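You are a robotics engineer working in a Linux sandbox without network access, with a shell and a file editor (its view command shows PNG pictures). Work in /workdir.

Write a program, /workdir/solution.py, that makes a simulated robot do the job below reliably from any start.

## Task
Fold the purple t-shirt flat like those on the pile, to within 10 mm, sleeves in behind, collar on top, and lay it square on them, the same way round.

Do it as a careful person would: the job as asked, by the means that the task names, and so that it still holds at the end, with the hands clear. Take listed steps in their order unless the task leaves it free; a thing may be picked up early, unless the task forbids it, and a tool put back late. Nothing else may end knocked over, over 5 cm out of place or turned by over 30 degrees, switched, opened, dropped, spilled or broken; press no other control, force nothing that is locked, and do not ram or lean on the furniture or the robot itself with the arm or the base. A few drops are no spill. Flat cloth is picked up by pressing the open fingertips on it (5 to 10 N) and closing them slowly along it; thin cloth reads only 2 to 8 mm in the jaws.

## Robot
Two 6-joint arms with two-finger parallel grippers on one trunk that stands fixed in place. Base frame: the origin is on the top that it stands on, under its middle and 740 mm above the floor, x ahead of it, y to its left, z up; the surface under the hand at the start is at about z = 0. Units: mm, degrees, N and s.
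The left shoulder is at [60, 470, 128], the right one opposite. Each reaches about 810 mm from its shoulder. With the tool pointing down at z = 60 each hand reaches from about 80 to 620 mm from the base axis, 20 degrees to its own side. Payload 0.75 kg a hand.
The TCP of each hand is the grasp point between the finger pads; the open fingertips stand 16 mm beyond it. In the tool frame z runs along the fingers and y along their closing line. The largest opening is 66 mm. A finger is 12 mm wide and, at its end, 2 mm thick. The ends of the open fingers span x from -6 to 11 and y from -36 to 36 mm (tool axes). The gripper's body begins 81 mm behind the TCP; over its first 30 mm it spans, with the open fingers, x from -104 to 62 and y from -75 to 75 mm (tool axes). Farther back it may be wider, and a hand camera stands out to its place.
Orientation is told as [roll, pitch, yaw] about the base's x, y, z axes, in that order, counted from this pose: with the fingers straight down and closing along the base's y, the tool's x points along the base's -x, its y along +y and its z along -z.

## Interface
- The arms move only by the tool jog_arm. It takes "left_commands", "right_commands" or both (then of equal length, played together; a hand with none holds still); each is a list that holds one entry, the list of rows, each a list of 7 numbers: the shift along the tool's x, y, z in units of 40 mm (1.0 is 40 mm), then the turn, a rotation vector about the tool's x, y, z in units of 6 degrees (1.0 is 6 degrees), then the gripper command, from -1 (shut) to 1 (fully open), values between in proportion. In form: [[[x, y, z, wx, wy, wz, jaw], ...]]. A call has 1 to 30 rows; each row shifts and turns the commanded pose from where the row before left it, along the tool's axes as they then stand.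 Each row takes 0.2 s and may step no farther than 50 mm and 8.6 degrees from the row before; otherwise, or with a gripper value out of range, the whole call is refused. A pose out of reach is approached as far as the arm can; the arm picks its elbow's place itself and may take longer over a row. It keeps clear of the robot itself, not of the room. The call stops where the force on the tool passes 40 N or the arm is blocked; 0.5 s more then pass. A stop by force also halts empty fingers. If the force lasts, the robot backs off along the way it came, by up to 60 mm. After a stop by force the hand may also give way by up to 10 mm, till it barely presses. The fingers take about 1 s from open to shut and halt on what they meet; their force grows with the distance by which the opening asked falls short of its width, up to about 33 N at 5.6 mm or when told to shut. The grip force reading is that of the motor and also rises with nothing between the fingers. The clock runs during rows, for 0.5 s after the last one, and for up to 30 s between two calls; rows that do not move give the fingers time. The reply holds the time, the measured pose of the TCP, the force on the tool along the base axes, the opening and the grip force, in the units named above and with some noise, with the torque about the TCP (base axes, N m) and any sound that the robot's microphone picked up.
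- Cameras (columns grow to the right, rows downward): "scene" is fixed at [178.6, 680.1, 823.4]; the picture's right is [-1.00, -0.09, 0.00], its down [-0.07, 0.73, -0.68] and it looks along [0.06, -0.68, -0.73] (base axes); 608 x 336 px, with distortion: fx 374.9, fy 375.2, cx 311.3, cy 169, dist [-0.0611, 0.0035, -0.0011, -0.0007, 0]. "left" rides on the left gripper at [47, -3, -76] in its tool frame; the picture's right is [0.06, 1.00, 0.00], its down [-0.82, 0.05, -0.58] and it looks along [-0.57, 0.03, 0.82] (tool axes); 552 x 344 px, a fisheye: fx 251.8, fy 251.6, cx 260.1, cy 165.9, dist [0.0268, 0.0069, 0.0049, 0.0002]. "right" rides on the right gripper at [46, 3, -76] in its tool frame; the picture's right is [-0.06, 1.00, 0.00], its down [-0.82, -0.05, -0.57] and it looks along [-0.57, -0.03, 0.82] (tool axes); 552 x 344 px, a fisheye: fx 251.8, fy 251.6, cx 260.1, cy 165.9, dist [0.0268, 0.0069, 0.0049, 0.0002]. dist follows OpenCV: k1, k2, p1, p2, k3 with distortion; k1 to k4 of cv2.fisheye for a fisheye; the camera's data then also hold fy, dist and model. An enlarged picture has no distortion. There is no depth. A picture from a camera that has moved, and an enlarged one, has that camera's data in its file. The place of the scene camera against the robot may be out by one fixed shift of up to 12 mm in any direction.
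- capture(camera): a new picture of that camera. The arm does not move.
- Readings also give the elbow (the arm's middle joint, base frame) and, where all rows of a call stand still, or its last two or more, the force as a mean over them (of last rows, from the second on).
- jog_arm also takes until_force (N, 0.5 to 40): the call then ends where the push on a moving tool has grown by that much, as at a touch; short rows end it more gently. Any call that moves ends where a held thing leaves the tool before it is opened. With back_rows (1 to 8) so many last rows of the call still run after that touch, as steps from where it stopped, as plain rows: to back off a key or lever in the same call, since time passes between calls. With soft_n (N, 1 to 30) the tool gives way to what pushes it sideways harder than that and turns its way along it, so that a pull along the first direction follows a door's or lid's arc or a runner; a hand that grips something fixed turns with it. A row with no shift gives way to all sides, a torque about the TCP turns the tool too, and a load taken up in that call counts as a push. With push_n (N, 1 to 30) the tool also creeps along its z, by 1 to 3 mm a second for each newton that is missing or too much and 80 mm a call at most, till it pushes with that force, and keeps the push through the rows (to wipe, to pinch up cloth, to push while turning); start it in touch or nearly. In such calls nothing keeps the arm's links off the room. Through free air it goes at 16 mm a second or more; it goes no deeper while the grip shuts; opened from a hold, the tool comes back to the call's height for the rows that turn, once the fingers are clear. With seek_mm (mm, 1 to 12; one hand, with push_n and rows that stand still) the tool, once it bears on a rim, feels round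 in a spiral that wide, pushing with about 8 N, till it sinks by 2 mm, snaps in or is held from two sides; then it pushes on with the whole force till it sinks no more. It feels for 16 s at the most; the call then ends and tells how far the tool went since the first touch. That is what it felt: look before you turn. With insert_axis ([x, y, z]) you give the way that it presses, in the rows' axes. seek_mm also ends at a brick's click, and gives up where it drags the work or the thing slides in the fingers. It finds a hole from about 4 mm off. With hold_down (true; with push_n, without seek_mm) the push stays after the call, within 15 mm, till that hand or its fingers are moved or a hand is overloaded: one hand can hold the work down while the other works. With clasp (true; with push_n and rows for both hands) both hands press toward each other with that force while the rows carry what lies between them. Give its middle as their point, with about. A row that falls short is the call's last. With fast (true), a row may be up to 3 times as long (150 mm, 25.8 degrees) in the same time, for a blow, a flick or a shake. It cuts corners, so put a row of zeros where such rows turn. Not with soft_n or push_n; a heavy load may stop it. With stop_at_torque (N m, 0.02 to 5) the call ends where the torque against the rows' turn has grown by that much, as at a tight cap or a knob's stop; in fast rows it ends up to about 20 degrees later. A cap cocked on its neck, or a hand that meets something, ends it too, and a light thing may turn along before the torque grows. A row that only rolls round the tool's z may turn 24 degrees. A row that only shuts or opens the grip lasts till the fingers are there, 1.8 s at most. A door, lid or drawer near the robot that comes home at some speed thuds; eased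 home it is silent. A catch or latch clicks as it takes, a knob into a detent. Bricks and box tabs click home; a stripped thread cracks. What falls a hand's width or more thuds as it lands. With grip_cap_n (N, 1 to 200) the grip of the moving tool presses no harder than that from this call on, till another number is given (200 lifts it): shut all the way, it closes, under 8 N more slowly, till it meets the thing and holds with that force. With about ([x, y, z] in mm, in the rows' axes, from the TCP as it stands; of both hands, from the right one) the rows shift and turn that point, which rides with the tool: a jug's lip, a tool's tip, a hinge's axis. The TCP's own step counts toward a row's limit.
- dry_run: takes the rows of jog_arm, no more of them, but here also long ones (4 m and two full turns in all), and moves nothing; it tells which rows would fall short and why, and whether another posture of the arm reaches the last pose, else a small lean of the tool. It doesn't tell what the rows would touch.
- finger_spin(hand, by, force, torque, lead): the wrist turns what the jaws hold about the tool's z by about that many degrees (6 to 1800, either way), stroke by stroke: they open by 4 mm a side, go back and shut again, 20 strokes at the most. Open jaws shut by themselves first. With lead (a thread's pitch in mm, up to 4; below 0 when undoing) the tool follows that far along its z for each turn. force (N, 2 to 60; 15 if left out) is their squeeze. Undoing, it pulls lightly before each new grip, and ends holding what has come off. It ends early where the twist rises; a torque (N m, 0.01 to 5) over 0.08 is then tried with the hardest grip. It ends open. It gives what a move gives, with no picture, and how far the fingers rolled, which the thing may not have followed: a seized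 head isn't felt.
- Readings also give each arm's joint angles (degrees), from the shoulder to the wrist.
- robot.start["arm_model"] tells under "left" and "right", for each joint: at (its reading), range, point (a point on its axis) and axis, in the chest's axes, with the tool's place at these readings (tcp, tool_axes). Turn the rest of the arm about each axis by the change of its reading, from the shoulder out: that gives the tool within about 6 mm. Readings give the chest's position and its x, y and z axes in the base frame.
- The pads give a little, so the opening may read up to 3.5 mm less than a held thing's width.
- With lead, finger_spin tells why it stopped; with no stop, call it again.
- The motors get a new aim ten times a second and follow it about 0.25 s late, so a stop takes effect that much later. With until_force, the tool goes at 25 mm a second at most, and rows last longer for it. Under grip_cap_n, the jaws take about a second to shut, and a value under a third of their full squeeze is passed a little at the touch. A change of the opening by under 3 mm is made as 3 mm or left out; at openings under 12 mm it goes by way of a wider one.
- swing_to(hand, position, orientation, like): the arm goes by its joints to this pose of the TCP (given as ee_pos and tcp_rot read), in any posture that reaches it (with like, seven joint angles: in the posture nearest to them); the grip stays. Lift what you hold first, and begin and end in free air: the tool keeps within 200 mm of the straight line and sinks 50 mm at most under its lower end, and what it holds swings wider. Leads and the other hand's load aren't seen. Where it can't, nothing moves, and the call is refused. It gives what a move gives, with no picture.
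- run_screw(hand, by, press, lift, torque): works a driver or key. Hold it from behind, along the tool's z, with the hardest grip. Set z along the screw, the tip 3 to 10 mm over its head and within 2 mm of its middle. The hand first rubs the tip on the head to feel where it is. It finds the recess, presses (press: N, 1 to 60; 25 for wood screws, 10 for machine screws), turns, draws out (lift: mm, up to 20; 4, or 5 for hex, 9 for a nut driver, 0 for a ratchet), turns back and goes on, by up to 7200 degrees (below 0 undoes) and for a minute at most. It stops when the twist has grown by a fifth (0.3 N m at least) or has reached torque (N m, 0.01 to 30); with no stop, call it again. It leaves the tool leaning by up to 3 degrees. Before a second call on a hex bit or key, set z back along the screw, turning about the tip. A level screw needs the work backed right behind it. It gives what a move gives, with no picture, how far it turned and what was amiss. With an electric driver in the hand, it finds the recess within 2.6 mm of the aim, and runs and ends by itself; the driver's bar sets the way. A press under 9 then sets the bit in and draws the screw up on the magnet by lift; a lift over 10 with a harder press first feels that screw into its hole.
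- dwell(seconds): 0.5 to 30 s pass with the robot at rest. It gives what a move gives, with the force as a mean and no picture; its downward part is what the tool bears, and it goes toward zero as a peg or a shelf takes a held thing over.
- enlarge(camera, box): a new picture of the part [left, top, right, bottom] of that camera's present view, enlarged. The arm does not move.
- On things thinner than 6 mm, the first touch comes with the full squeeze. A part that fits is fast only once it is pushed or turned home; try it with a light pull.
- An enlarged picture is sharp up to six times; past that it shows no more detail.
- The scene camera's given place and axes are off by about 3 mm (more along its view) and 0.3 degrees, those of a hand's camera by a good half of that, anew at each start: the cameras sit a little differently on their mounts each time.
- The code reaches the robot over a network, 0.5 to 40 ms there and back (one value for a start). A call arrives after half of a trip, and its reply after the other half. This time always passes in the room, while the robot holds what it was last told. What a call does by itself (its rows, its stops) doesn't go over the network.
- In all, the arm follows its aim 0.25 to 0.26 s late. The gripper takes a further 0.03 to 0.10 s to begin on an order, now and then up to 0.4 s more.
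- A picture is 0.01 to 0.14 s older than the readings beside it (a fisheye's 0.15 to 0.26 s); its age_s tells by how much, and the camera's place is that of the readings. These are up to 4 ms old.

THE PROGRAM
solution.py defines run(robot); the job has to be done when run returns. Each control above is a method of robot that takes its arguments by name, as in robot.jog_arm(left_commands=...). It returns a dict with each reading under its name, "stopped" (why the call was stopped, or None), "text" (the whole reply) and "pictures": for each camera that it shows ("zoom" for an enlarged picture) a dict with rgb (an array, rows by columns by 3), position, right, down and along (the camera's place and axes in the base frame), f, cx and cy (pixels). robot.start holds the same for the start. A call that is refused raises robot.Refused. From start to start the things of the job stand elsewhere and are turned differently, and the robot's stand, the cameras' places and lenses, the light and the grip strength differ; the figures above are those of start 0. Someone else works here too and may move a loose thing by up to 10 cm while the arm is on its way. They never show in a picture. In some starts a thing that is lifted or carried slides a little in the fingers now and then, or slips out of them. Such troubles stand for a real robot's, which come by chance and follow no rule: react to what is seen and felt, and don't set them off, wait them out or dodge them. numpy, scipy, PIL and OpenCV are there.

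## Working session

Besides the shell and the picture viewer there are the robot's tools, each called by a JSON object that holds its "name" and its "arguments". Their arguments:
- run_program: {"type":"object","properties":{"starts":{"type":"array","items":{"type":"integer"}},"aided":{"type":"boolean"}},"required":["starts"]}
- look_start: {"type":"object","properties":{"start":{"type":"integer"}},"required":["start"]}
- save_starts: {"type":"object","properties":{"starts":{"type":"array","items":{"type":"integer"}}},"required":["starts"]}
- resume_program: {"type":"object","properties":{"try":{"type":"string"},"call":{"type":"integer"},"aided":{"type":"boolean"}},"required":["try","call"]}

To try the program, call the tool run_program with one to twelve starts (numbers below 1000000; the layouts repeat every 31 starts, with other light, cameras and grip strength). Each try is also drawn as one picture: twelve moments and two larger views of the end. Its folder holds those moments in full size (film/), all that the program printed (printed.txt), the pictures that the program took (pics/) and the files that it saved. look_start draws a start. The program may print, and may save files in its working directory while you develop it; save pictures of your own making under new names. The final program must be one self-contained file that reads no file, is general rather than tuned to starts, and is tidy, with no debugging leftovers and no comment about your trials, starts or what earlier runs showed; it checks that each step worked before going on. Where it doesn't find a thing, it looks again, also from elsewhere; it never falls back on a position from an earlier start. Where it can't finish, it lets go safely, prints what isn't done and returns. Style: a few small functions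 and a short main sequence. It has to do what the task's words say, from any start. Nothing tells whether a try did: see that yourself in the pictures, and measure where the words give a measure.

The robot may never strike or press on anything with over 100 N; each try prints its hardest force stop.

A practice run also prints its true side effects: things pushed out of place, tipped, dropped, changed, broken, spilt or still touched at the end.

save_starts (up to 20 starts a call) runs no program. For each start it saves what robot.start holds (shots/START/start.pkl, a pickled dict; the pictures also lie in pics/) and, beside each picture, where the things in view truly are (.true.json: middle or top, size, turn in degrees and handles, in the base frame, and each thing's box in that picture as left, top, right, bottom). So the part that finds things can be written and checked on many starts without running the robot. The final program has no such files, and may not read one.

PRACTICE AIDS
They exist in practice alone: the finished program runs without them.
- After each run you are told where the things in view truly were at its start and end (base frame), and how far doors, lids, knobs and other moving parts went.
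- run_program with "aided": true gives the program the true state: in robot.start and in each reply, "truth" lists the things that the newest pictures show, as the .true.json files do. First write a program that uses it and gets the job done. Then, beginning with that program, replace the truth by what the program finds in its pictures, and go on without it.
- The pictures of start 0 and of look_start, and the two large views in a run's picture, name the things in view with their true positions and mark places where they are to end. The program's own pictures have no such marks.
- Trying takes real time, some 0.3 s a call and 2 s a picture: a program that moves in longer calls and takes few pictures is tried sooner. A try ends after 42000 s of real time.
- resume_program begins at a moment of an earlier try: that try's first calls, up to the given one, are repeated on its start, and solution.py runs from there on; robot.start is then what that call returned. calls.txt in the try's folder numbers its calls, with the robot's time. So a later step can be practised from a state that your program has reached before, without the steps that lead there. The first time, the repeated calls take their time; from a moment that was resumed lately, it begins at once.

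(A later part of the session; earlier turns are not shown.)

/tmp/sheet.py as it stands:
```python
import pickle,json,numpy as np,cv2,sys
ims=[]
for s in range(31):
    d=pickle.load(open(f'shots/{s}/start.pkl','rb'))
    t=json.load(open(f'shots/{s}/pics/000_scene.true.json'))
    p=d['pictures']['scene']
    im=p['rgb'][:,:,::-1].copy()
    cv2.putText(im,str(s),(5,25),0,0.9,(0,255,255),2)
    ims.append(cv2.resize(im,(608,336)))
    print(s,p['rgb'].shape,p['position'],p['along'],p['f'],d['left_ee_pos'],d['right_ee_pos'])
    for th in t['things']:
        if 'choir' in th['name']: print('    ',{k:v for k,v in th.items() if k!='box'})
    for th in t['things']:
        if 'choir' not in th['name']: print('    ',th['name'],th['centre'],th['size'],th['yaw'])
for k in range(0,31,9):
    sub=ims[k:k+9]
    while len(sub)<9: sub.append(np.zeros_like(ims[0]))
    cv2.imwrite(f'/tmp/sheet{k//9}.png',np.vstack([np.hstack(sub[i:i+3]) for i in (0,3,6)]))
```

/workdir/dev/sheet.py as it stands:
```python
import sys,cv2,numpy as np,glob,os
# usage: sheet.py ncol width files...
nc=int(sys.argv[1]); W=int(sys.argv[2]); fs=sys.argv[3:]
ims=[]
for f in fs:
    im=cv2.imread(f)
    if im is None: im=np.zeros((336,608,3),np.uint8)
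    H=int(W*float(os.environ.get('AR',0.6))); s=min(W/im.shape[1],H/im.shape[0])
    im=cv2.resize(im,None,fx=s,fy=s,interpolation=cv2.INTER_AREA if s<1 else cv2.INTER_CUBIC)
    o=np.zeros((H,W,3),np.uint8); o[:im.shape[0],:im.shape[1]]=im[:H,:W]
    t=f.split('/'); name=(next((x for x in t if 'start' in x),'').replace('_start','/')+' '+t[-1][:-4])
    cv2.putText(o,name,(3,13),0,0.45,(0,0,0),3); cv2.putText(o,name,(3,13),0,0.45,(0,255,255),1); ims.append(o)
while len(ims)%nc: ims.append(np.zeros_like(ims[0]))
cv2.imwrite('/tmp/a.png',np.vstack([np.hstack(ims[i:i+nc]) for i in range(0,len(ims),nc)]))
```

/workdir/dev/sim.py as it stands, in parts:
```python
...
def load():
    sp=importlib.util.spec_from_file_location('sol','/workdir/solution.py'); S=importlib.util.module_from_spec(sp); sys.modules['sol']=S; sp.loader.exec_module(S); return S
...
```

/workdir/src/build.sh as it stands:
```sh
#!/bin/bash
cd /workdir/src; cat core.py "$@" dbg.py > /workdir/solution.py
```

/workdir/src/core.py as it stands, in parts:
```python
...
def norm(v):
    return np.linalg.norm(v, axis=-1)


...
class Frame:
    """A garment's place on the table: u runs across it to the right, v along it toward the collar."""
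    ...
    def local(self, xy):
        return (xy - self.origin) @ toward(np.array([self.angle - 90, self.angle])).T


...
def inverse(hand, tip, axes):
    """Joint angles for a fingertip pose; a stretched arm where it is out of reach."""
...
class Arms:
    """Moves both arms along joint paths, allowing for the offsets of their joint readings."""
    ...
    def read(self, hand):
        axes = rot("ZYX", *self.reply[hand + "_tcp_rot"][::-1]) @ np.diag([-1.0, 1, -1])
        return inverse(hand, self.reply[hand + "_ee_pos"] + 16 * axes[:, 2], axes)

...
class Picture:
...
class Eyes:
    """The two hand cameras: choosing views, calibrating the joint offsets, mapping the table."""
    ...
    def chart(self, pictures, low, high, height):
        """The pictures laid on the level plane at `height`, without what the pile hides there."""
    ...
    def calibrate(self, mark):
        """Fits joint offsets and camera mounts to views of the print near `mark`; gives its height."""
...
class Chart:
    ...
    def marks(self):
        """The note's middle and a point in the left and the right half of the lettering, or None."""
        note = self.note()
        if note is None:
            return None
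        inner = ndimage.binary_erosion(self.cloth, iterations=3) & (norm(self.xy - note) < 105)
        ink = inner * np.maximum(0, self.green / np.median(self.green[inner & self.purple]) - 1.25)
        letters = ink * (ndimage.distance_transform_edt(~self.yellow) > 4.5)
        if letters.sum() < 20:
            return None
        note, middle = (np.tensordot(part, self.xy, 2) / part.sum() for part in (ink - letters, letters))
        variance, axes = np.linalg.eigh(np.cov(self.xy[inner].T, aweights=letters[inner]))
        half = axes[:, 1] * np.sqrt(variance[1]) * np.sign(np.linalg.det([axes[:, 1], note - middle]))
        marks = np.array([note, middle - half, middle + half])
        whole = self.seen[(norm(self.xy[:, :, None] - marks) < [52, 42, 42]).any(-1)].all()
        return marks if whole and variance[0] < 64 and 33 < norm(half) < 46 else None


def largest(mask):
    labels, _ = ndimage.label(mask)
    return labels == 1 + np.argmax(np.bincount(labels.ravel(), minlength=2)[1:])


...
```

View /tmp/a.png

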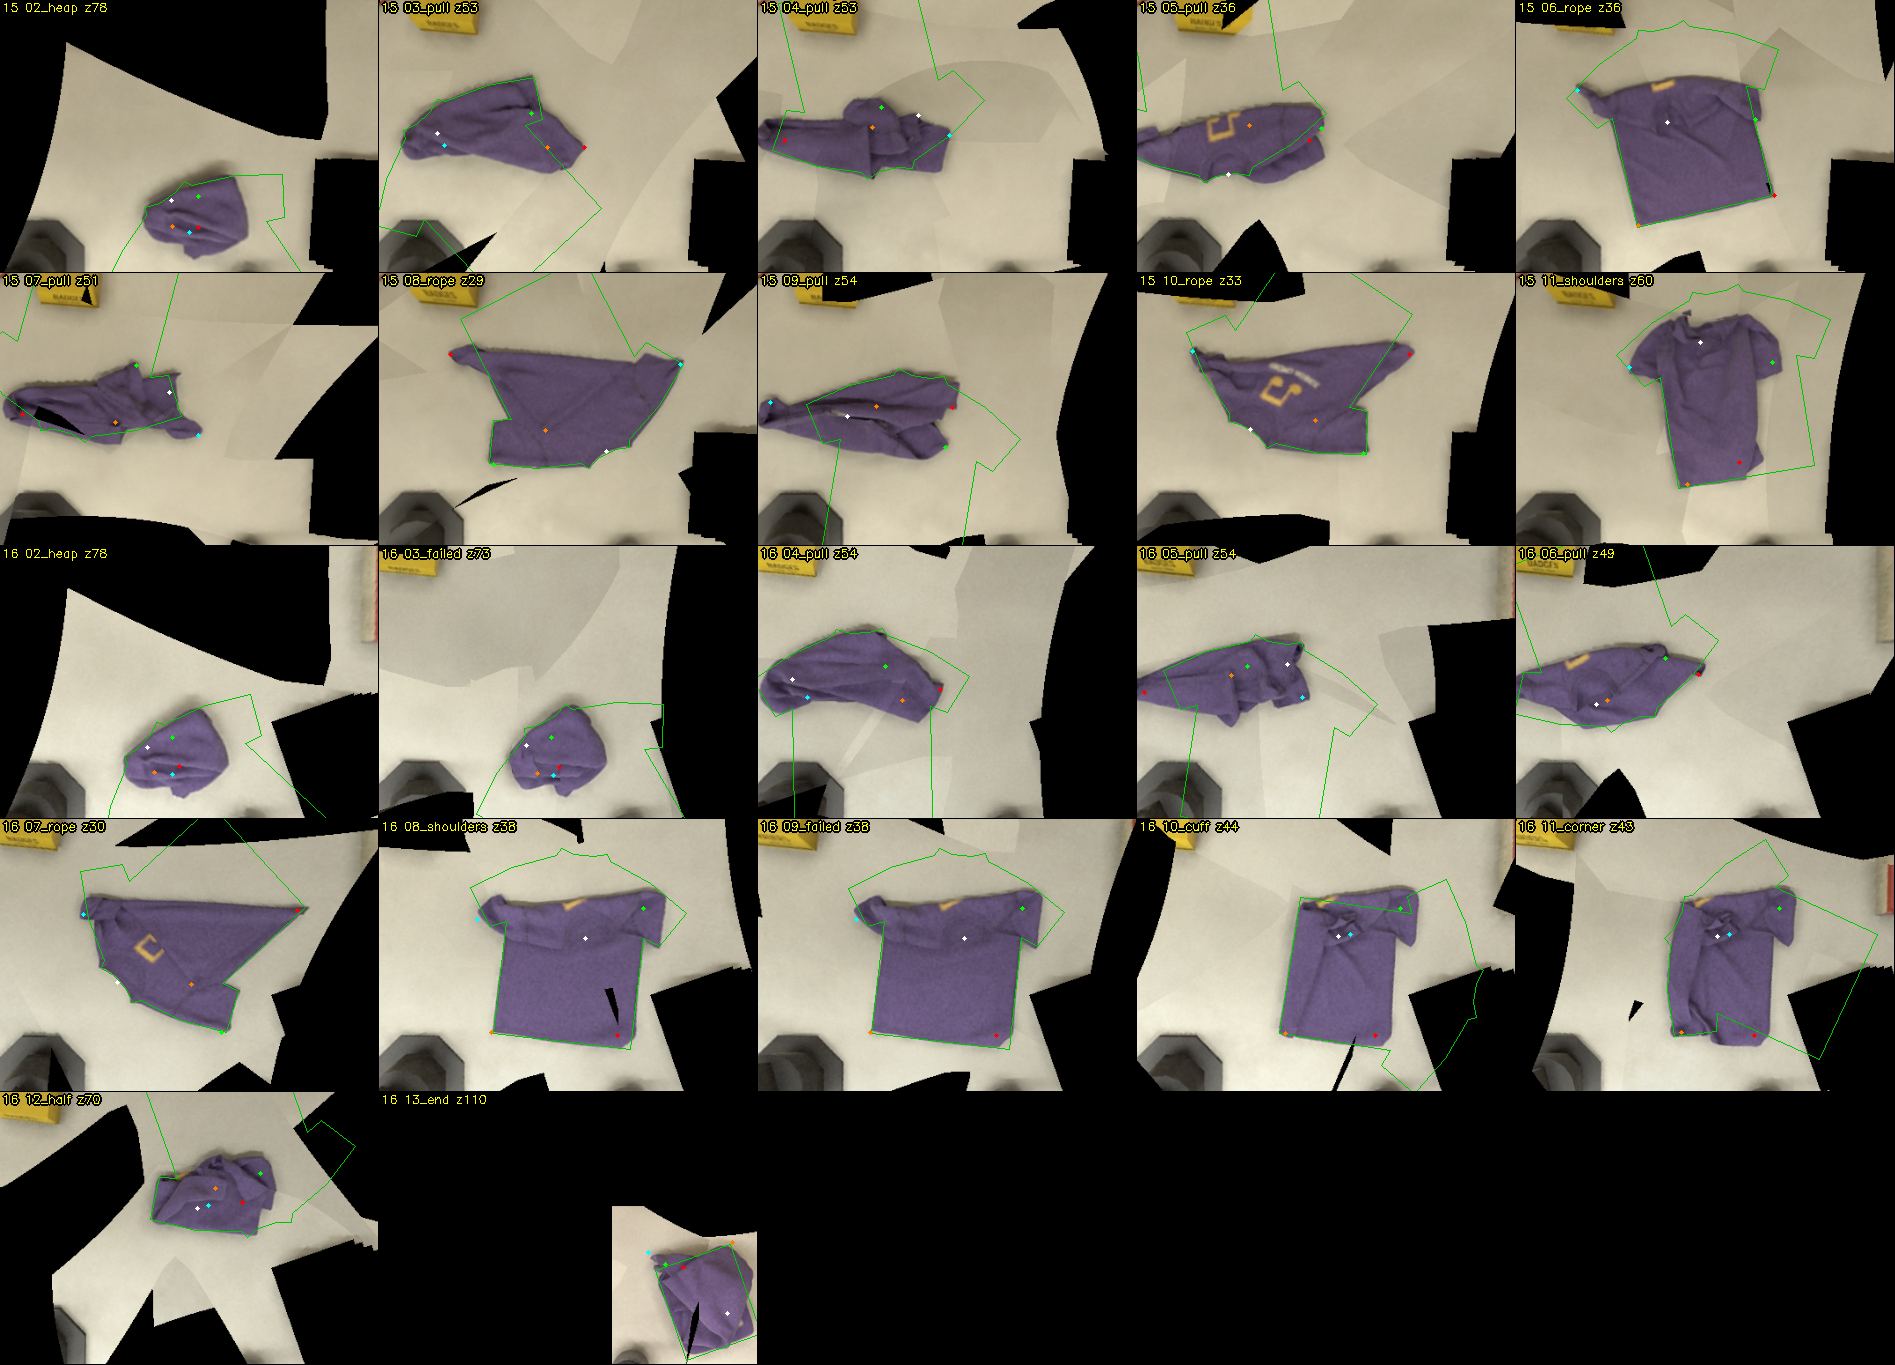

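```bash
cd /workdir && for s in 2 8 12 19; do grep -A2 -E "jog_arm (down|push|lift)" runs/006_start$s/log.txt | grep -vE 'own=|^--' | cut -c1-150 | sed -n '3,20p'; echo; done | head -60; head -c 600 runs/008_start9/calls.txt; ls runs/008_start1/pics | head -8; cat runs/008_start1/pics/0*_left.json | head -30
```

```text
#86 jog_arm down t=106.3 dt=0.8 real=2 stop=None
    l p=[434.3, 192.9, 22.5] e=[1.1, 0.7, 2.5] rot=[0.3, 0.1, -66.5] F=[0.4, 0.7, 1.3] gap=66.0 j=[37, 29, 0, 88, 0, 63, -30]
#87 jog_arm push t=114.8 dt=8.5 real=172 stop=None
    l p=[431.8, 187.4, 16.8] e=[-1.4, -4.8, -3.2] rot=[0.4, -0.4, -67.0] F=[2.0, -2.0, 7.6] gap=4.2 j=[37, 30, 0, 88, 0, 61, -30]
#89 jog_arm lift t=118.3 dt=3.5 real=80 stop=None
    l p=[394.9, 78.9, 590.6] e=[5.1, -2.2, -11.9] rot=[56.4, -69.8, -107.2] F=[-3.5, 4.1, -7.5] gap=3.7 j=[50, 10, 0, 34, -1, 57, -17]
#99 jog_arm down t=131.5 dt=0.7 real=10 stop=None
    l p=[406.1, 585.2, 21.7] e=[0.4, 4.3, 1.7] rot=[0.2, 0.0, 73.6] F=[-0.5, -0.3, 3.0] gap=65.8 j=[-18, 14, 0, 114, 0, 52, 55]
    r p=[307.1, 214.6, 18.8] e=[4.6, 0.2, 3.5] rot=[-1.1, -45.0, 77.1] F=[0.8, 1.7, 3.9] gap=66.0 j=[69, 62, 0, 39, 8, 35, -13]
#100 jog_arm push t=140.4 dt=8.9 real=195 stop=None
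    l p=[406.5, 584.3, 21.2] e=[0.8, 3.4, 1.2] rot=[0.2, 0.0, 73.8] F=[-0.1, 0.5, 7.7] gap=3.5 j=[-18, 14, 0, 114, 0, 52, 56]
    r p=[307.0, 226.7, 18.5] e=[4.5, 12.3, 3.2] rot=[-1.8, -46.0, 78.0] F=[-4.7, -9.7, 9.3] gap=3.5 j=[69, 66, 0, 31, 7, 37, -12]
#103 jog_arm lift t=144.8 dt=4.4 real=77 stop=None
    l p=[246.4, 307.0, 412.3] e=[-1.7, 0.6, -3.5] rot=[-3.6, -7.3, -11.9] F=[-2.6, 1.6, -4.5] gap=3.3 j=[42, -16, 0, 69, 0, 118, 29]
    r p=[252.4, -28.2, 403.5] e=[5.3, 3.2, -10.8] rot=[9.2, -23.8, 45.3] F=[-2.2, -4.6, -5.4] gap=3.3 j=[66, 25, 0, 20, 0, 109, 19]
#119 jog_arm down t=157.6 dt=0.8 real=14 stop=None
    l p=[471.8, 313.9, 18.3] e=[221.2, 59.6, -1.7] rot=[0.4, -1.2, -25.6] F=[-3.2, 0.6, 22.6] gap=65.3 j=[21, 25, 0, 97, 0, 57, -4]
    r p=[483.5, -22.8, 17.3] e=[-80.4, -4.3, 1.0] rot=[1.3, -12.4, 62.6] F=[9.4, 11.0, 11.1] gap=66.0 j=[45, 54, 0, 43, 5, 71, -19]

#86 jog_arm down t=103.5 dt=0.7 real=5 stop=None
    l p=[453.3, 173.2, 22.1] e=[2.2, -2.9, 2.1] rot=[0.0, 0.1, -66.3] F=[0.3, -0.7, 1.3] gap=66.0 j=[37, 34, 0, 79, 0, 66, -29]
#87 jog_arm push t=112.2 dt=8.7 real=227 stop=None
    l p=[453.2, 170.9, 18.5] e=[2.1, -5.2, -1.5] rot=[0.3, -0.5, -66.7] F=[0.0, -1.7, 7.8] gap=4.0 j=[37, 34, 0, 80, 0, 65, -29]
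#89 jog_arm lift t=116.2 dt=4.0 real=89 stop=None
    l p=[399.5, -27.5, 581.1] e=[8.3, -0.7, -17.2] rot=[110.0, -79.0, -165.5] F=[-3.4, 5.7, -5.5] gap=3.8 j=[56, 21, 0, 31, 0, 34, -11]
#99 jog_arm down t=129.9 dt=0.8 real=6 stop=None
    l p=[395.3, 558.5, 19.5] e=[-0.9, 2.2, -0.5] rot=[0.0, 0.0, 63.8] F=[0.2, 0.5, 1.3] gap=65.6 j=[-15, 11, 0, 119, 0, 50, 49]
    r p=[387.9, 103.7, 17.6] e=[5.2, -0.5, 2.3] rot=[-0.4, -44.1, 111.9] F=[3.0, 2.8, 4.6] gap=66.0 j=[50, 60, 0, 42, 44, 62, -78]
#100 jog_arm push t=133.4 dt=3.5 real=78 stop=None
    l p=[402.1, 554.8, 15.9] e=[5.9, -1.5, -4.1] rot=[-1.2, -0.3, 63.8] F=[3.8, -2.1, 5.3] gap=2.4 j=[-14, 12, 0, 118, 1, 49, 49]
    r p=[385.9, 112.8, 16.7] e=[3.2, 8.6, 1.4] rot=[-1.3, -45.0, 112.3] F=[-5.5, -7.0, 7.5] gap=3.2 j=[50, 62, 0, 40, 45, 61, -78]
#103 jog_arm lift t=137.2 dt=3.8 real=60 stop=None
    l p=[246.3, 345.3, 409.8] e=[-1.6, 2.9, -6.0] rot=[-3.1, -6.5, -11.9] F=[-1.5, 1.0, -4.7] gap=2.2 j=[33, -19, 0, 73, 1, 119, 22]
    r p=[248.8, -61.1, 400.4] e=[1.2, 5.1, -14.5] rot=[5.4, -18.4, 47.3] F=[-0.1, -2.2, -4.0] gap=3.2 j=[65, 21, 0, 26, 0, 114, 17]
#121 jog_arm down t=150.8 dt=0.8 real=4 stop=None
    l p=[495.5, 381.4, 50.9] e=[146.3, 153.2, 30.9] rot=[-0.3, 1.5, -24.3] F=[1.2, 0.6, 0.8] gap=65.6 j=[12, 24, 0, 91, 0, 67, -13]
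    r p=[515.4, -108.3, 19.6] e=[-21.2, 52.4, -0.4] rot=[0.4, 2.2, 58.6] F=[9.3, 9.8, -0.5] gap=66.0 j=[39, 60, 0, 31, 0, 91, -20]

#13 jog_arm down t=23.2 dt=0.8 real=6 stop=None
    l p=[401.9, 148.7, 25.3] e=[6.0, 1.1, 5.3] rot=[0.3, -0.2, -79.1] F=[1.6, -0.5, 2.0] gap=50.0 j=[43, 30, 0, 87, 0, 63, -36]
#14 jog_arm push t=27.3 dt=4.1 real=105 stop=None
    l p=[404.4, 147.4, 17.4] e=[8.5, -0.2, -2.6] rot=[1.0, -0.7, -79.1] F=[2.2, -1.6, 10.1] gap=3.5 j=[43, 30, 0, 88, -1, 61, -36]
#16 jog_arm lift t=31.5 dt=4.2 real=93 stop=None
    l p=[397.4, -32.4, 582.5] e=[6.2, -5.6, -15.8] rot=[99.6, -66.7, -155.3] F=[-3.6, 5.8, -4.7] gap=3.5 j=[56, 23, 0, 28, 1, 35, -24]
#26 jog_arm down t=45.0 dt=0.9 real=7 stop=None
    l p=[390.4, 538.2, 22.2] e=[-2.5, 1.9, 2.2] rot=[0.3, 0.5, 53.2] F=[0.1, 0.3, 0.7] gap=50.0 j=[-12, 10, 0, 120, 0, 51, 41]
    r p=[317.5, 104.0, 17.8] e=[3.1, -0.5, -1.2] rot=[-1.0, -19.3, 88.8] F=[-0.7, 2.0, 4.6] gap=50.0 j=[64, 52, 0, 49, 8, 61, -28]
#27 jog_arm push t=53.5 dt=8.5 real=205 stop=None
    l p=[394.4, 535.1, 16.0] e=[1.5, -1.2, -4.0] rot=[-0.3, 0.0, 53.1] F=[1.7, -0.6, 7.0] gap=4.2 j=[-11, 10, 0, 120, 0, 49, 42]
    r p=[322.4, 107.2, 17.3] e=[8.0, 2.7, -1.7] rot=[-1.4, -20.0, 88.9] F=[0.0, -0.8, 7.8] gap=4.2 j=[63, 53, 0, 48, 8, 61, -28]
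#30 jog_arm lift t=57.1 dt=3.6 real=69 stop=None
    l p=[250.8, 339.0, 409.5] e=[2.8, 0.8, -6.3] rot=[-3.1, -6.8, -11.5] F=[-2.1, 1.5, -4.0] gap=3.5 j=[34, -18, 0, 72, 0, 118, 23]
    r p=[247.4, -52.8, 395.8] e=[0.1, 9.9, -18.8] rot=[7.3, -20.4, 46.2] F=[0.1, 0.2, -2.3] gap=4.2 j=[66, 18, 0, 34, 0, 107, 18]
#43 jog_arm down t=68.0 dt=1.1 real=8 stop=None
    l p=[499.4, 339.3, 54.4] e=[216.3, 87.2, 34.4] rot=[-0.1, 1.1, -20.5] F=[1.0, -0.6, 2.3] gap=49.7 j=[17, 26, 0, 87, 0, 68, -4]
    r p=[496.4, -65.2, 18.4] e=[-21.3, 17.9, -0.6] rot=[0.5, -4.5, 58.3] F=[8.1, 8.5, -0.2] gap=50.0 j=[42, 56, 0, 40, 2, 80, -16]

#86 jog_arm down t=103.7 dt=0.8 real=7 stop=None
    l p=[399.6, 173.7, 24.9] e=[3.4, -2.0, 4.9] rot=[0.3, -0.3, -63.2] F=[0.9, -1.2, 2.1] gap=65.9 j=[41, 26, 0, 92, 0, 61, -22]
#87 jog_arm push t=108.0 dt=4.3 real=119 stop=None
1 3.2 s jog_arm
2 3.2 s capture
3 5.1 s jog_arm
4 5.1 s capture
5 9.2 s jog_arm
6 9.2 s capture
7 11.5 s jog_arm
8 11.5 s capture
9 17.4 s jog_arm
10 17.4 s capture
11 19.1 s jog_arm
12 19.1 s capture
13 21.0 s jog_arm
14 21.0 s capture
15 25.1 s jog_arm
16 25.1 s capture
17 28.2 s jog_arm
18 28.2 s capture
19 31.1 s jog_arm
20 31.1 s capture
21 34.1 s jog_arm
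22 34.1 s capture
23 37.6 s jog_arm
24 37.6 s capture
25 39.3 s jog_arm
26 39.3 s capture
27 41.2 s jog_arm
28 41.2 s capture
29 47.9 s jog_arm
30 48.6 s jog_arm
31 48.6 s capture
32 52.2 s jog_arm
33 52.2 s capture
34 55.9 s jog_arm
35 000_left.json
000_left.png
000_right.json
000_right.png
000_scene.json
000_scene.png
002_left.json
002_left.png
{"position": [257.7, 327.2, 416.4], "right": [-0.0593, 0.9982, 0.0101], "down": [0.825, 0.0433, 0.5635], "along": [0.562, 0.0418, -0.826], "f": 251.8, "cx": 260.1, "cy": 165.9, "fy": 251.6, "dist": [0.0268, 0.0069, 0.0049, 0.0002], "model": "fisheye", "age_s": 0.176}{"position": [225.3, 358.7, 588.4], "right": [-0.9517, 0.0929, -0.2929], "down": [0.0861, 0.9956, 0.0358], "along": [0.2948, 0.0089, -0.9555], "f": 251.8, "cx": 260.1, "cy": 165.9, "fy": 251.6, "dist": [0.0268, 0.0069, 0.0049, 0.0002], "model": "fisheye", "age_s": 0.182}{"position": [217.0, 214.3, 474.1], "right": [-0.9646, -0.1207, 0.2343], "down": [-0.072, 0.9758, 0.2065], "along": [-0.2536, 0.1823, -0.95], "f": 251.8, "cx": 260.1, "cy": 165.9, "fy": 251.6, "dist": [0.0268, 0.0069, 0.0049, 0.0002], "model": "fisheye", "age_s": 0.183}{"position": [325.5, -28.1, 369.1], "right": [-0.8234, -0.257, 0.5059], "down": [-0.3549, 0.9289, -0.1057], "along": [-0.4427, -0.2666, -0.8561], "f": 251.8, "cx": 260.1, "cy": 165.9, "fy": 251.6, "dist": [0.0268, 0.0069, 0.0049, 0.0002], "model": "fisheye", "age_s": 0.187}{"position": [83.2, -111.4, 308.5], "right": [-0.7717, 0.2232, -0.5955], "down": [0.4757, 0.824, -0.3077], "along": [0.422, -0.5207, -0.7421], "f": 251.8, "cx": 260.1, "cy": 165.9, "fy": 251.6, "dist": [0.0268, 0.0069, 0.0049, 0.0002], "model": "fisheye", "age_s": 0.186}{"position": [239.4, -47.1, 418.0], "right": [-0.9795, -0.1336, 0.1507], "down": [-0.2009, 0.6951,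 -0.6903], "along": [-0.0125, -0.7064, -0.7077], "f": 251.8, "cx": 260.1, "cy": 165.9, "fy": 251.6, "dist": [0.0268, 0.0069, 0.0049, 0.0002], "model": "fisheye", "age_s": 0.187}{"position": [340.0, 109.1, 557.7], "right": [-0.7729, 0.5078, -0.3804], "down": [0.5433, 0.22, -0.8102], "along": [-0.3277, -0.8329, -0.446], "f": 251.8, "cx": 260.1, "cy": 165.9, "fy": 251.6, "dist": [0.0268, 0.0069, 0.0049, 0.0002], "model": "fisheye", "age_s": 0.177}{"position": [177.6, -59.2, 352.0], "right": [-0.3083, 0.752, -0.5827], "down": [0.9378, 0.3431, -0.0535], "along": [0.1596, -0.5629, -0.8109], "f": 251.8, "cx": 260.1, "cy": 165.9, "fy": 251.6, "dist": [0.0268, 0.0069, 0.0049, 0.0002], "model": "fisheye", "age_s": 0.177}{"position": [94.2, -48.0, 313.3], "right": [-0.5813, 0.3778, -0.7207], "down": [0.782, 0.5042, -0.3664], "along": [0.225, -0.7765, -0.5886], "f": 251.8, "cx": 260.1, "cy": 165.9, "fy": 251.6, "dist": [0.0268, 0.0069, 0.0049, 0.0002], "model": "fisheye", "age_s": 0.178}{"position": [131.8, 69.3, 445.1], "right": [-0.3906, -0.6909, 0.6084], "down": [-0.7699, -0.1171, -0.6273], "along": [0.5047, -0.7135, -0.4862], "f": 251.8, "cx": 260.1, "cy": 165.9, "fy": 251.6, "dist": [0.0268, 0.0069, 0.0049, 0.0002], "model": "fisheye", "age_s": 0.168}{"position": [229.6, 32.5, 378.4], "right": [0.6655, -0.5538, 0.5004], "down": [-0.7314, -0.35, 0.5853], "along": [-0.149, -0.7555, -0.638], "f": 251.8, "cx": 260.1, "cy": 165.9, "fy": 251.6, "dist": [0.0268, 0.0069, 0.0049, 0.0002], "model": "fisheye", "age_s": 0.167}{"position": [258.0, -30.4, 404.2], "right": [-0.5165, -0.7517, 0.4102], "down": [-0.8541, 0.4178, -0.3098], "along": [0.0615, -0.5104, -0.8578], "f": 251.8, "cx": 260.1, "cy": 165.9, "fy": 251.6, "dist": [0.0268, 0.0069, 0.0049, 0.0002], "model": "fisheye", "age_s":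 0.157}{"position": [292.3, 120.4, 532.8], "right": [-0.6198, -0.6366, 0.4588], "down": [-0.7726, 0.5973, -0.2151], "along": [-0.1372, -0.4878, -0.8621], "f": 251.8, "cx": 260.1, "cy": 165.9, "fy": 251.6, "dist": [0.0268, 0.0069, 0.0049, 0.0002], "model": "fisheye", "age_s": 0.157}
```

```bash
cd /workdir && ls runs/008_start1/pics/*.png | wc -l; AR=0.62 python dev/sheet.py 5 380 $(ls runs/008_start1/pics/*.png | tail -25)
```

```text
27
```

View /tmp/a.png

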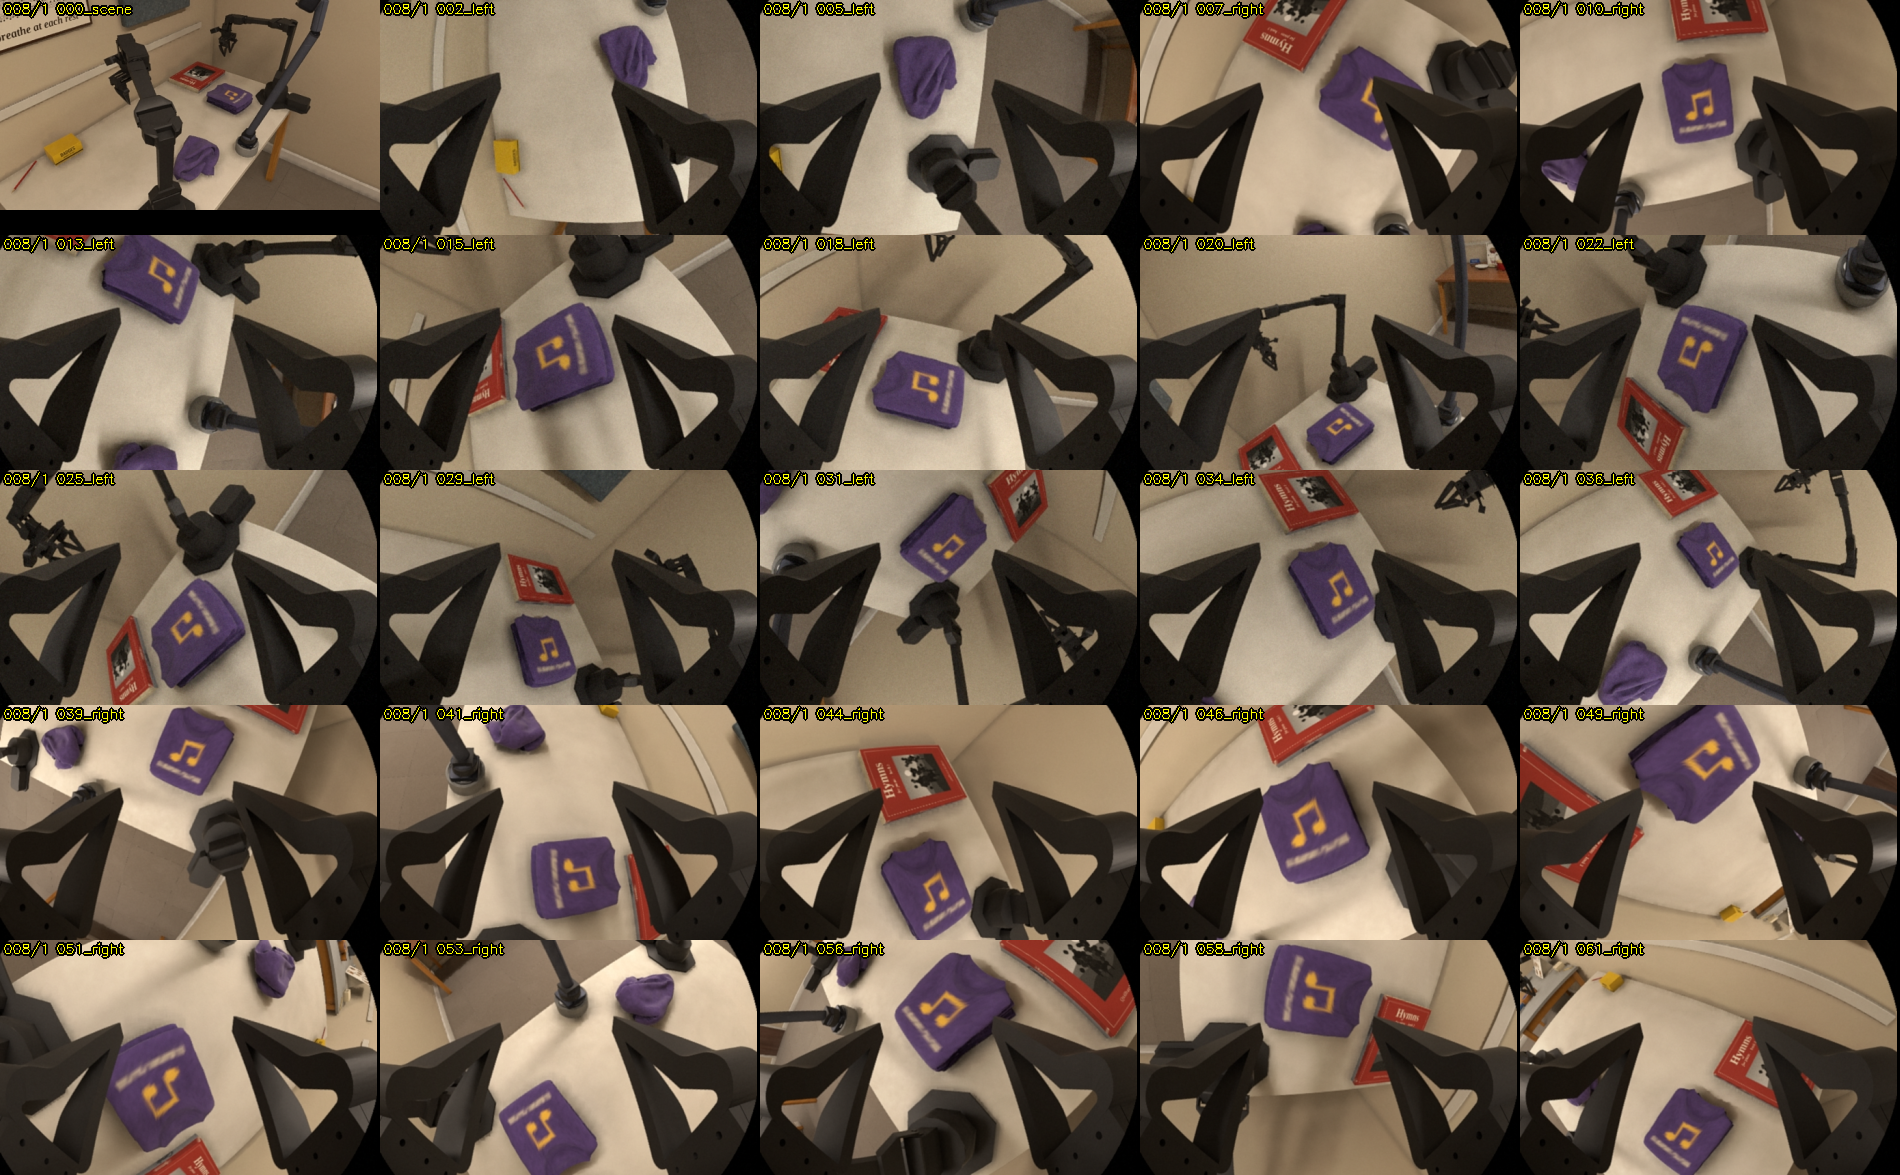

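```bash
cd /workdir && cat > dev/offl.py <<'E'
"""offline access to a try's pictures"""
import sys,glob,json,pickle,os,numpy as np,cv2
sys.path.insert(0,'/workdir/dev'); import sim
S=sim.load()
class R:
    class Refused(Exception): pass
def setup(run,s):
    d=f'/workdir/runs/{run}_start{s}'; r=R(); r.start=pickle.load(open(f'/workdir/shots/{s%31}/start.pkl','rb'))
    for h in S.HANDS:
        c=json.load(open(f'{d}/pics/000_{h}.json')); r.start['pictures'][h].update({k:c[k] for k in ('f','fy','cx','cy','dist')})
    arms=S.Arms(r); eyes=S.Eyes(arms); pics=[]
    for f in sorted(glob.glob(d+'/pics/*.png')):
        h=f[:-4].split('_')[-1]
        if h not in S.HANDS or '000_' in f: continue
        c=json.load(open(f[:-4]+'.json')); M=np.array([c['right'],c['down'],c['along']]).T@eyes.mount[h][1].T
        u,_,vt=np.linalg.svd(M); M=u@vt
        p=S.Picture(h,S.inverse(h,np.array(c['position'])-M@eyes.mount[h][0],M),cv2.imread(f)[:,:,::-1].copy()); p.file=os.path.basename(f); pics.append(p)
    return arms,eyes,pics
E
cat > dev/t1.py <<'E'
from offl import *
from scipy import ndimage
ims=[]
for s in (1,19,27):
    arms,eyes,pics=setup('008',s); n=len(pics)-20
    note=eyes.chart(pics[:n],(-300,-600),(700,600),50).note()
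    for p in pics[n:]:
        c=eyes.chart([p],note-200,note+200,50); m=c.marks(); nt=c.note()
        im=c.rgb[:,:,::-1].copy(); t=''
        if nt is not None:
            inner = ndimage.binary_erosion(c.cloth, iterations=3) & (S.norm(c.xy - nt) < 105)
            ink = inner * np.maximum(0, c.green / np.median(c.green[inner & c.purple]) - 1.25)
            L = ink * (ndimage.distance_transform_edt(~c.yellow) > 4.5)
            var,_=np.linalg.eigh(np.cov(c.xy[inner].T,aweights=L[inner]+1e-9)); t='%.1f %.1f'%tuple(np.sqrt(var))
            im[L>0,1]=255; im[c.yellow,2]=255; im[c.yellow,1]=0
        cv2.putText(im,t+(' ok' if m is not None else ''),(2,12),0,0.45,(0,0,255),1); ims.append(im)
cv2.imwrite('/tmp/a.png',np.vstack([np.hstack(ims[i:i+10]) for i in range(0,len(ims),10)]))
E
cd dev && python t1.py
```

```text
(no output)
```

View /tmp/a.png

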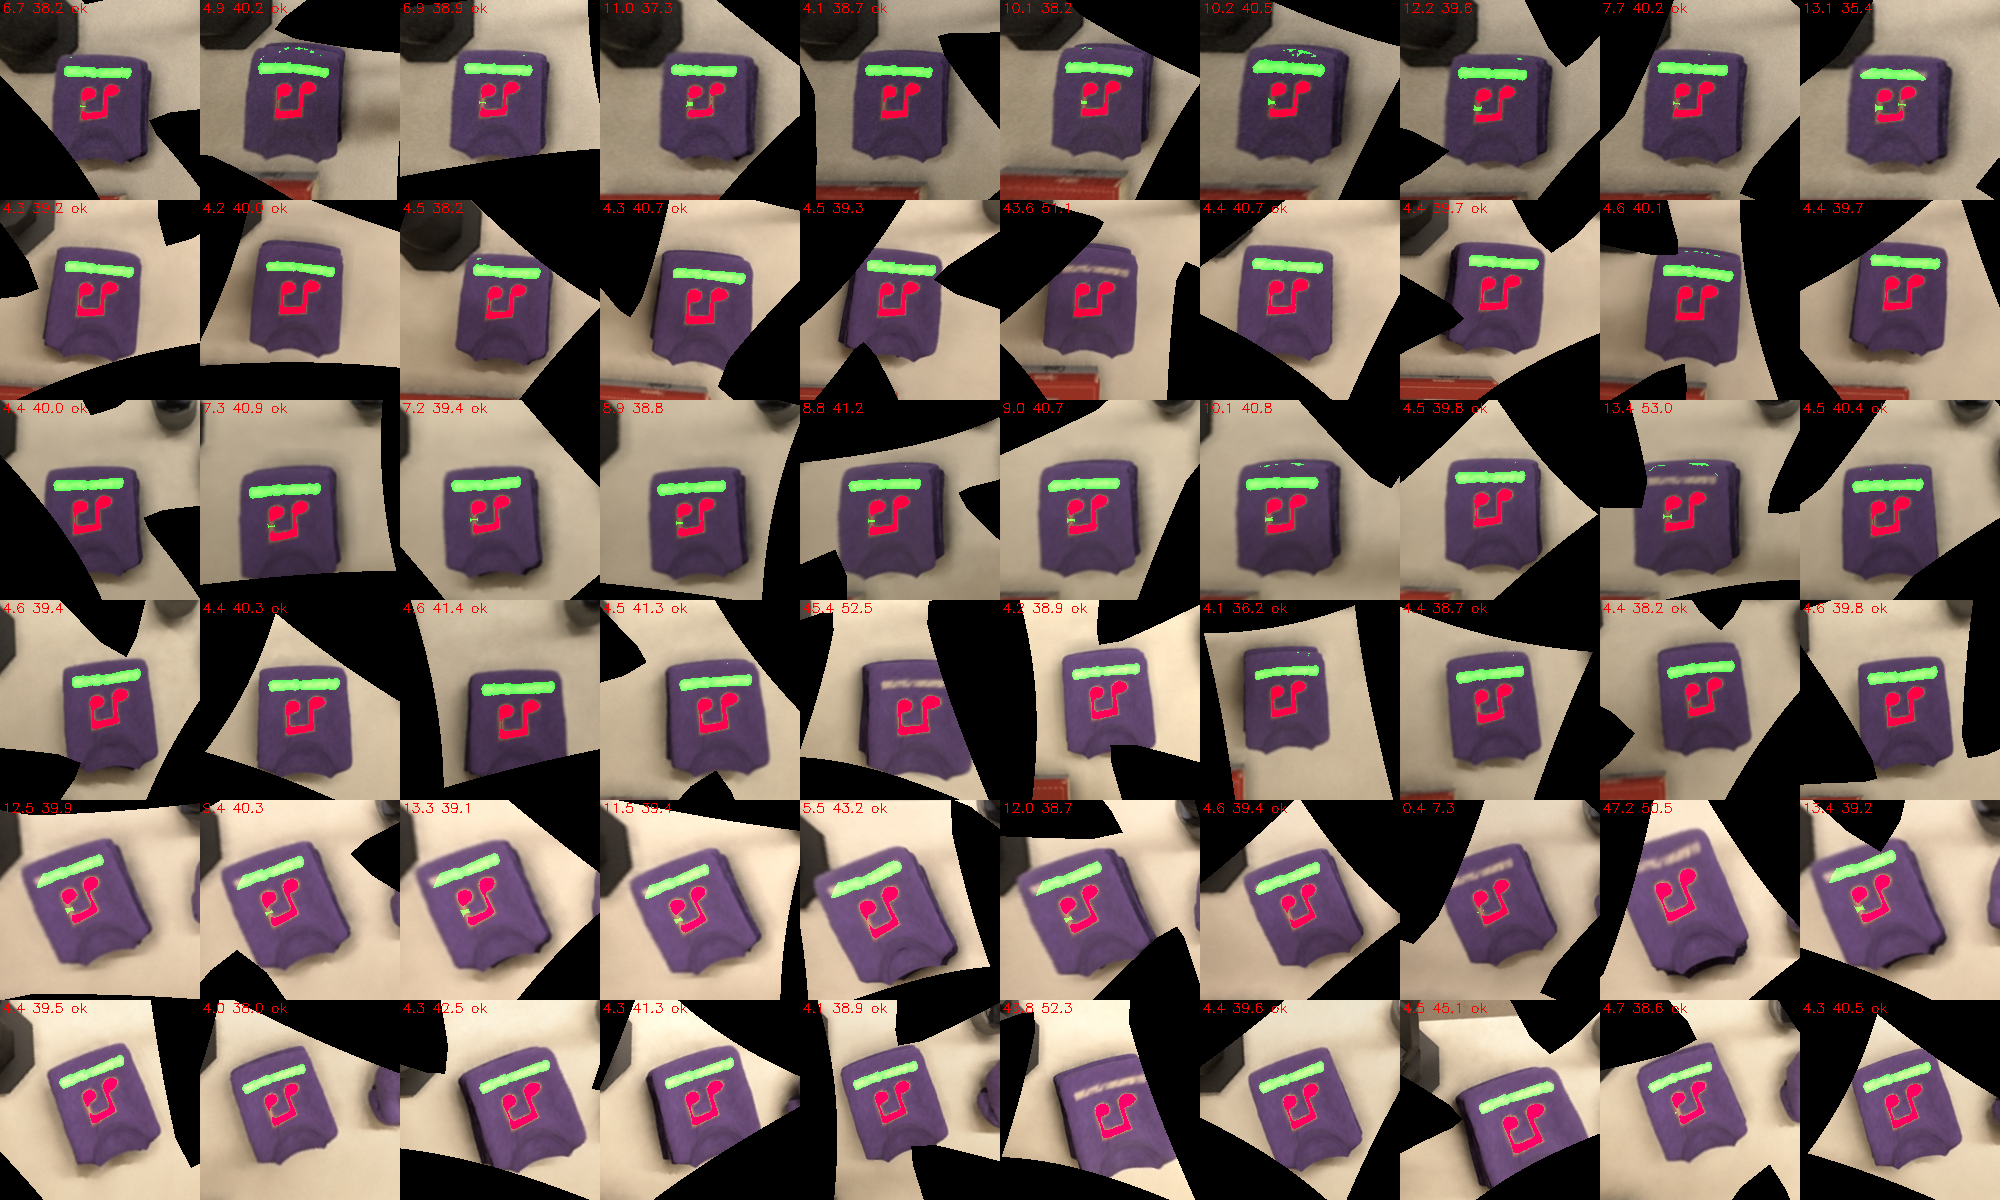

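```bash
cd /workdir && python - <<'E'
s=open('src/core.py').read()
a=s.index("        inner = ndimage.binary_erosion(self.cloth, iterations=3)"); b=s.index("def largest(mask)")
s=s[:a]+'''        top = ndimage.binary_fill_holes(ndimage.binary_closing(self.purple, iterations=6))
        top = ndimage.binary_erosion(top, iterations=2) & (norm(self.xy - note) < 125)
        ink = top * np.maximum(0, self.green / np.median(self.green[top]) - 1.4)
        yellow = ndimage.binary_propagation(self.yellow & (ink > 0), mask=ink > 0.1)
        white = largest(ndimage.binary_dilation((ink > 0.3) & ~yellow, iterations=2))
        if min(yellow.sum(), white.sum()) < 80 or not self.seen[ndimage.binary_dilation(yellow | white)].all():
            return None
        note, middle = (np.average(self.xy[part], 0, ink[part]) for part in (yellow, white))
        variance, axes = np.linalg.eigh(np.cov(self.xy[white].T, aweights=ink[white]))
        half = axes[:, 1] * np.sqrt(variance[1]) * np.sign(np.linalg.det([axes[:, 1], note - middle]))
        return np.array([note, middle - half, middle + half]) if variance[0] < 64 and 33 < norm(half) < 48 else None


'''+s[b:]
open('src/core.py','w').write(s)
E
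src/build.sh hands.py job1.py; cat > dev/t2.py <<'E'
from offl import *
import re
for s in (0,1,3,7,8,9,12,15,16,19,27,28):
    arms,eyes,pics=setup('008',s)
    k=next(i for i in range(2,len(pics)) if all(p.hand=='left' for p in pics[i:i+10]))
    note=eyes.chart(pics[:k],(-300,-600),(700,600),50).note()
    eyes.take=lambda hand,views:[p for p in pics[k:k+20] if p.hand==hand]
    try: m=eyes.calibrate(np.append(note,50))
    except Exception as e: print(s,e); continue
    t=max([t for f in glob.glob(f'/workdir/shots/{s}/pics/000_*.true.json') for t in json.load(open(f))['things'] if 'folded' in t['name']],key=lambda t:t['centre'][2])
    print('   ',s,k,S.Frame(np.array(t['centre'][:2]),t['yaw']+90).local(m[:2]),m[2].round(1))
E
cd dev; python t2.py | sed 's/array//g; s/  */ /g'
```

```text
CAL [10, 9] 0.86 [ 161.6 -188.1 54.1 98.1 -163.7 58.1 116.8 -237.6 58.2] {'left': ([-0.3, 0.4, 0. , 0.4, 0.2, 1.7]), 'right': ([ 0.1, -0.2, 0.9, 0.4, -0.9, -4.1])}
 0 4 [ -0.1 -55.9] 56.8
CAL [10, 10] 1.42 [ 239.5 -278.4 54.8 186.1 -236.3 60.5 182.7 -312. 60.7] {'left': ([ 0.4, -0.2, 0. , -1.5, 0.7, 0.7]), 'right': ([-0.2, -0. , 1.4, 1.1, -1.1, -2.6])}
 1 4 [ 0.5 -56.4] 58.7
CAL [9, 10] 1.27 [ 221.9 -251.1 57.1 195.3 -186.8 61. 156. -251.8 61.7] {'left': ([-0.9, 0.2, -0.4, 2.7, 0.9, 1.4]), 'right': ([ 0.7, -0.3, 0.9, -1.1, -0.1, 3.7])}
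 3 4 [ 2.1 -56.4] 59.9
7 the print on the pile was not seen often enough
CAL [9, 10] 0.83 [ 157.4 -216.4 54.9 117.6 -157.8 59.3 95.5 -229.2 58.7] {'left': ([-0.3, -0.1, 0.3, 1.2, 0.9, 0.6]), 'right': ([ 0.1, -0.6, 0.6, 0.4, -0.6, -1.4])}
 8 4 [ -6.1 -55.1] 57.6
CAL [9, 8] 1.1 [ 169.9 -195.4 56.9 105.1 -174.3 60. 127.3 -247.2 60.1] {'left': ([ 0.1, -0.2, -0. , -1.2, -0.6, -1.1]), 'right': ([-0.7, -0.2, 0.5, 2.9, -0.9, -2.8])}
 9 4 [ 0. -53.] 59.0
CAL [10, 10] 1.36 [ 240.7 -263.5 56.6 173.9 -249.7 61.1 204.8 -320. 60.6] {'left': ([ 1.6, -0.3, 0.3, -2.9, 2.8, -2.3]), 'right': ([-0.4, -0.4, 0.2, 1.4, -0.5, 1. ])}
 12 4 [ -2.5 -53.8] 59.4
CAL [10, 10] 0.92 [ 168.5 -244.3 58.3 116.2 -199.1 63.8 110.8 -275.3 63.9] {'left': ([ 0.4, 0. , 0. , -1.3, 0.2, -1.7]), 'right': ([-0.1, -0.8, 0.2, 1.1, -0.2, 0.9])}
 15 4 [ -0.8 -53.5] 62.0
CAL [10, 10] 1.09 [ 168. -193.1 57.2 102.6 -173.9 61.4 127.6 -246.6 61.6] {'left': ([-1.6, -0.1, -0.2, 1. , -1.9, -2.5]), 'right': ([ 0.5, -0.2, 0.8, -4.1, 1.9, -0. ])}
 16 4 [ 1.1 -59.9] 60.1
CAL [9, 10] 0.8 [ 246.2 -161.5 57.2 189.6 -124.1 61.4 192.7 -200.6 61.3] {'left': ([ 0.2, 0. , 0.3, -1.3, 1.2, -0.8]), 'right': ([ 0.9, -0.2, 0.1, -3. , 2.4, 2.6])}
 19 4 [ 1.9 -61.6] 60.0
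CAL [8, 9] 0.92 [ 188.7 -225.6 58.6 122.8 -207.5 62. 149. -279.9 63.6] {'left': ([-0.8, 0.1, -0.4, 4.3, 1.8, 1.5]), 'right': ([ 3.1, -1.2, -0.4, -5.3, -1. , -0.2])}
 27 4 [ -0. -54.2] 61.4
CAL [10, 9] 1.41 [ 105.3 -226.7 56.4 41.9 -200.5 59.3 57.4 -274.9 61.1] {'left': ([-0.2, 0.1, 0.2, 2.4, 1.4, 2.7]), 'right': ([ 2. , 0.3, 0.3, -1.8, -1.7, 0.5])}
 28 4 [ 5.6 -54.3] 58.9
```

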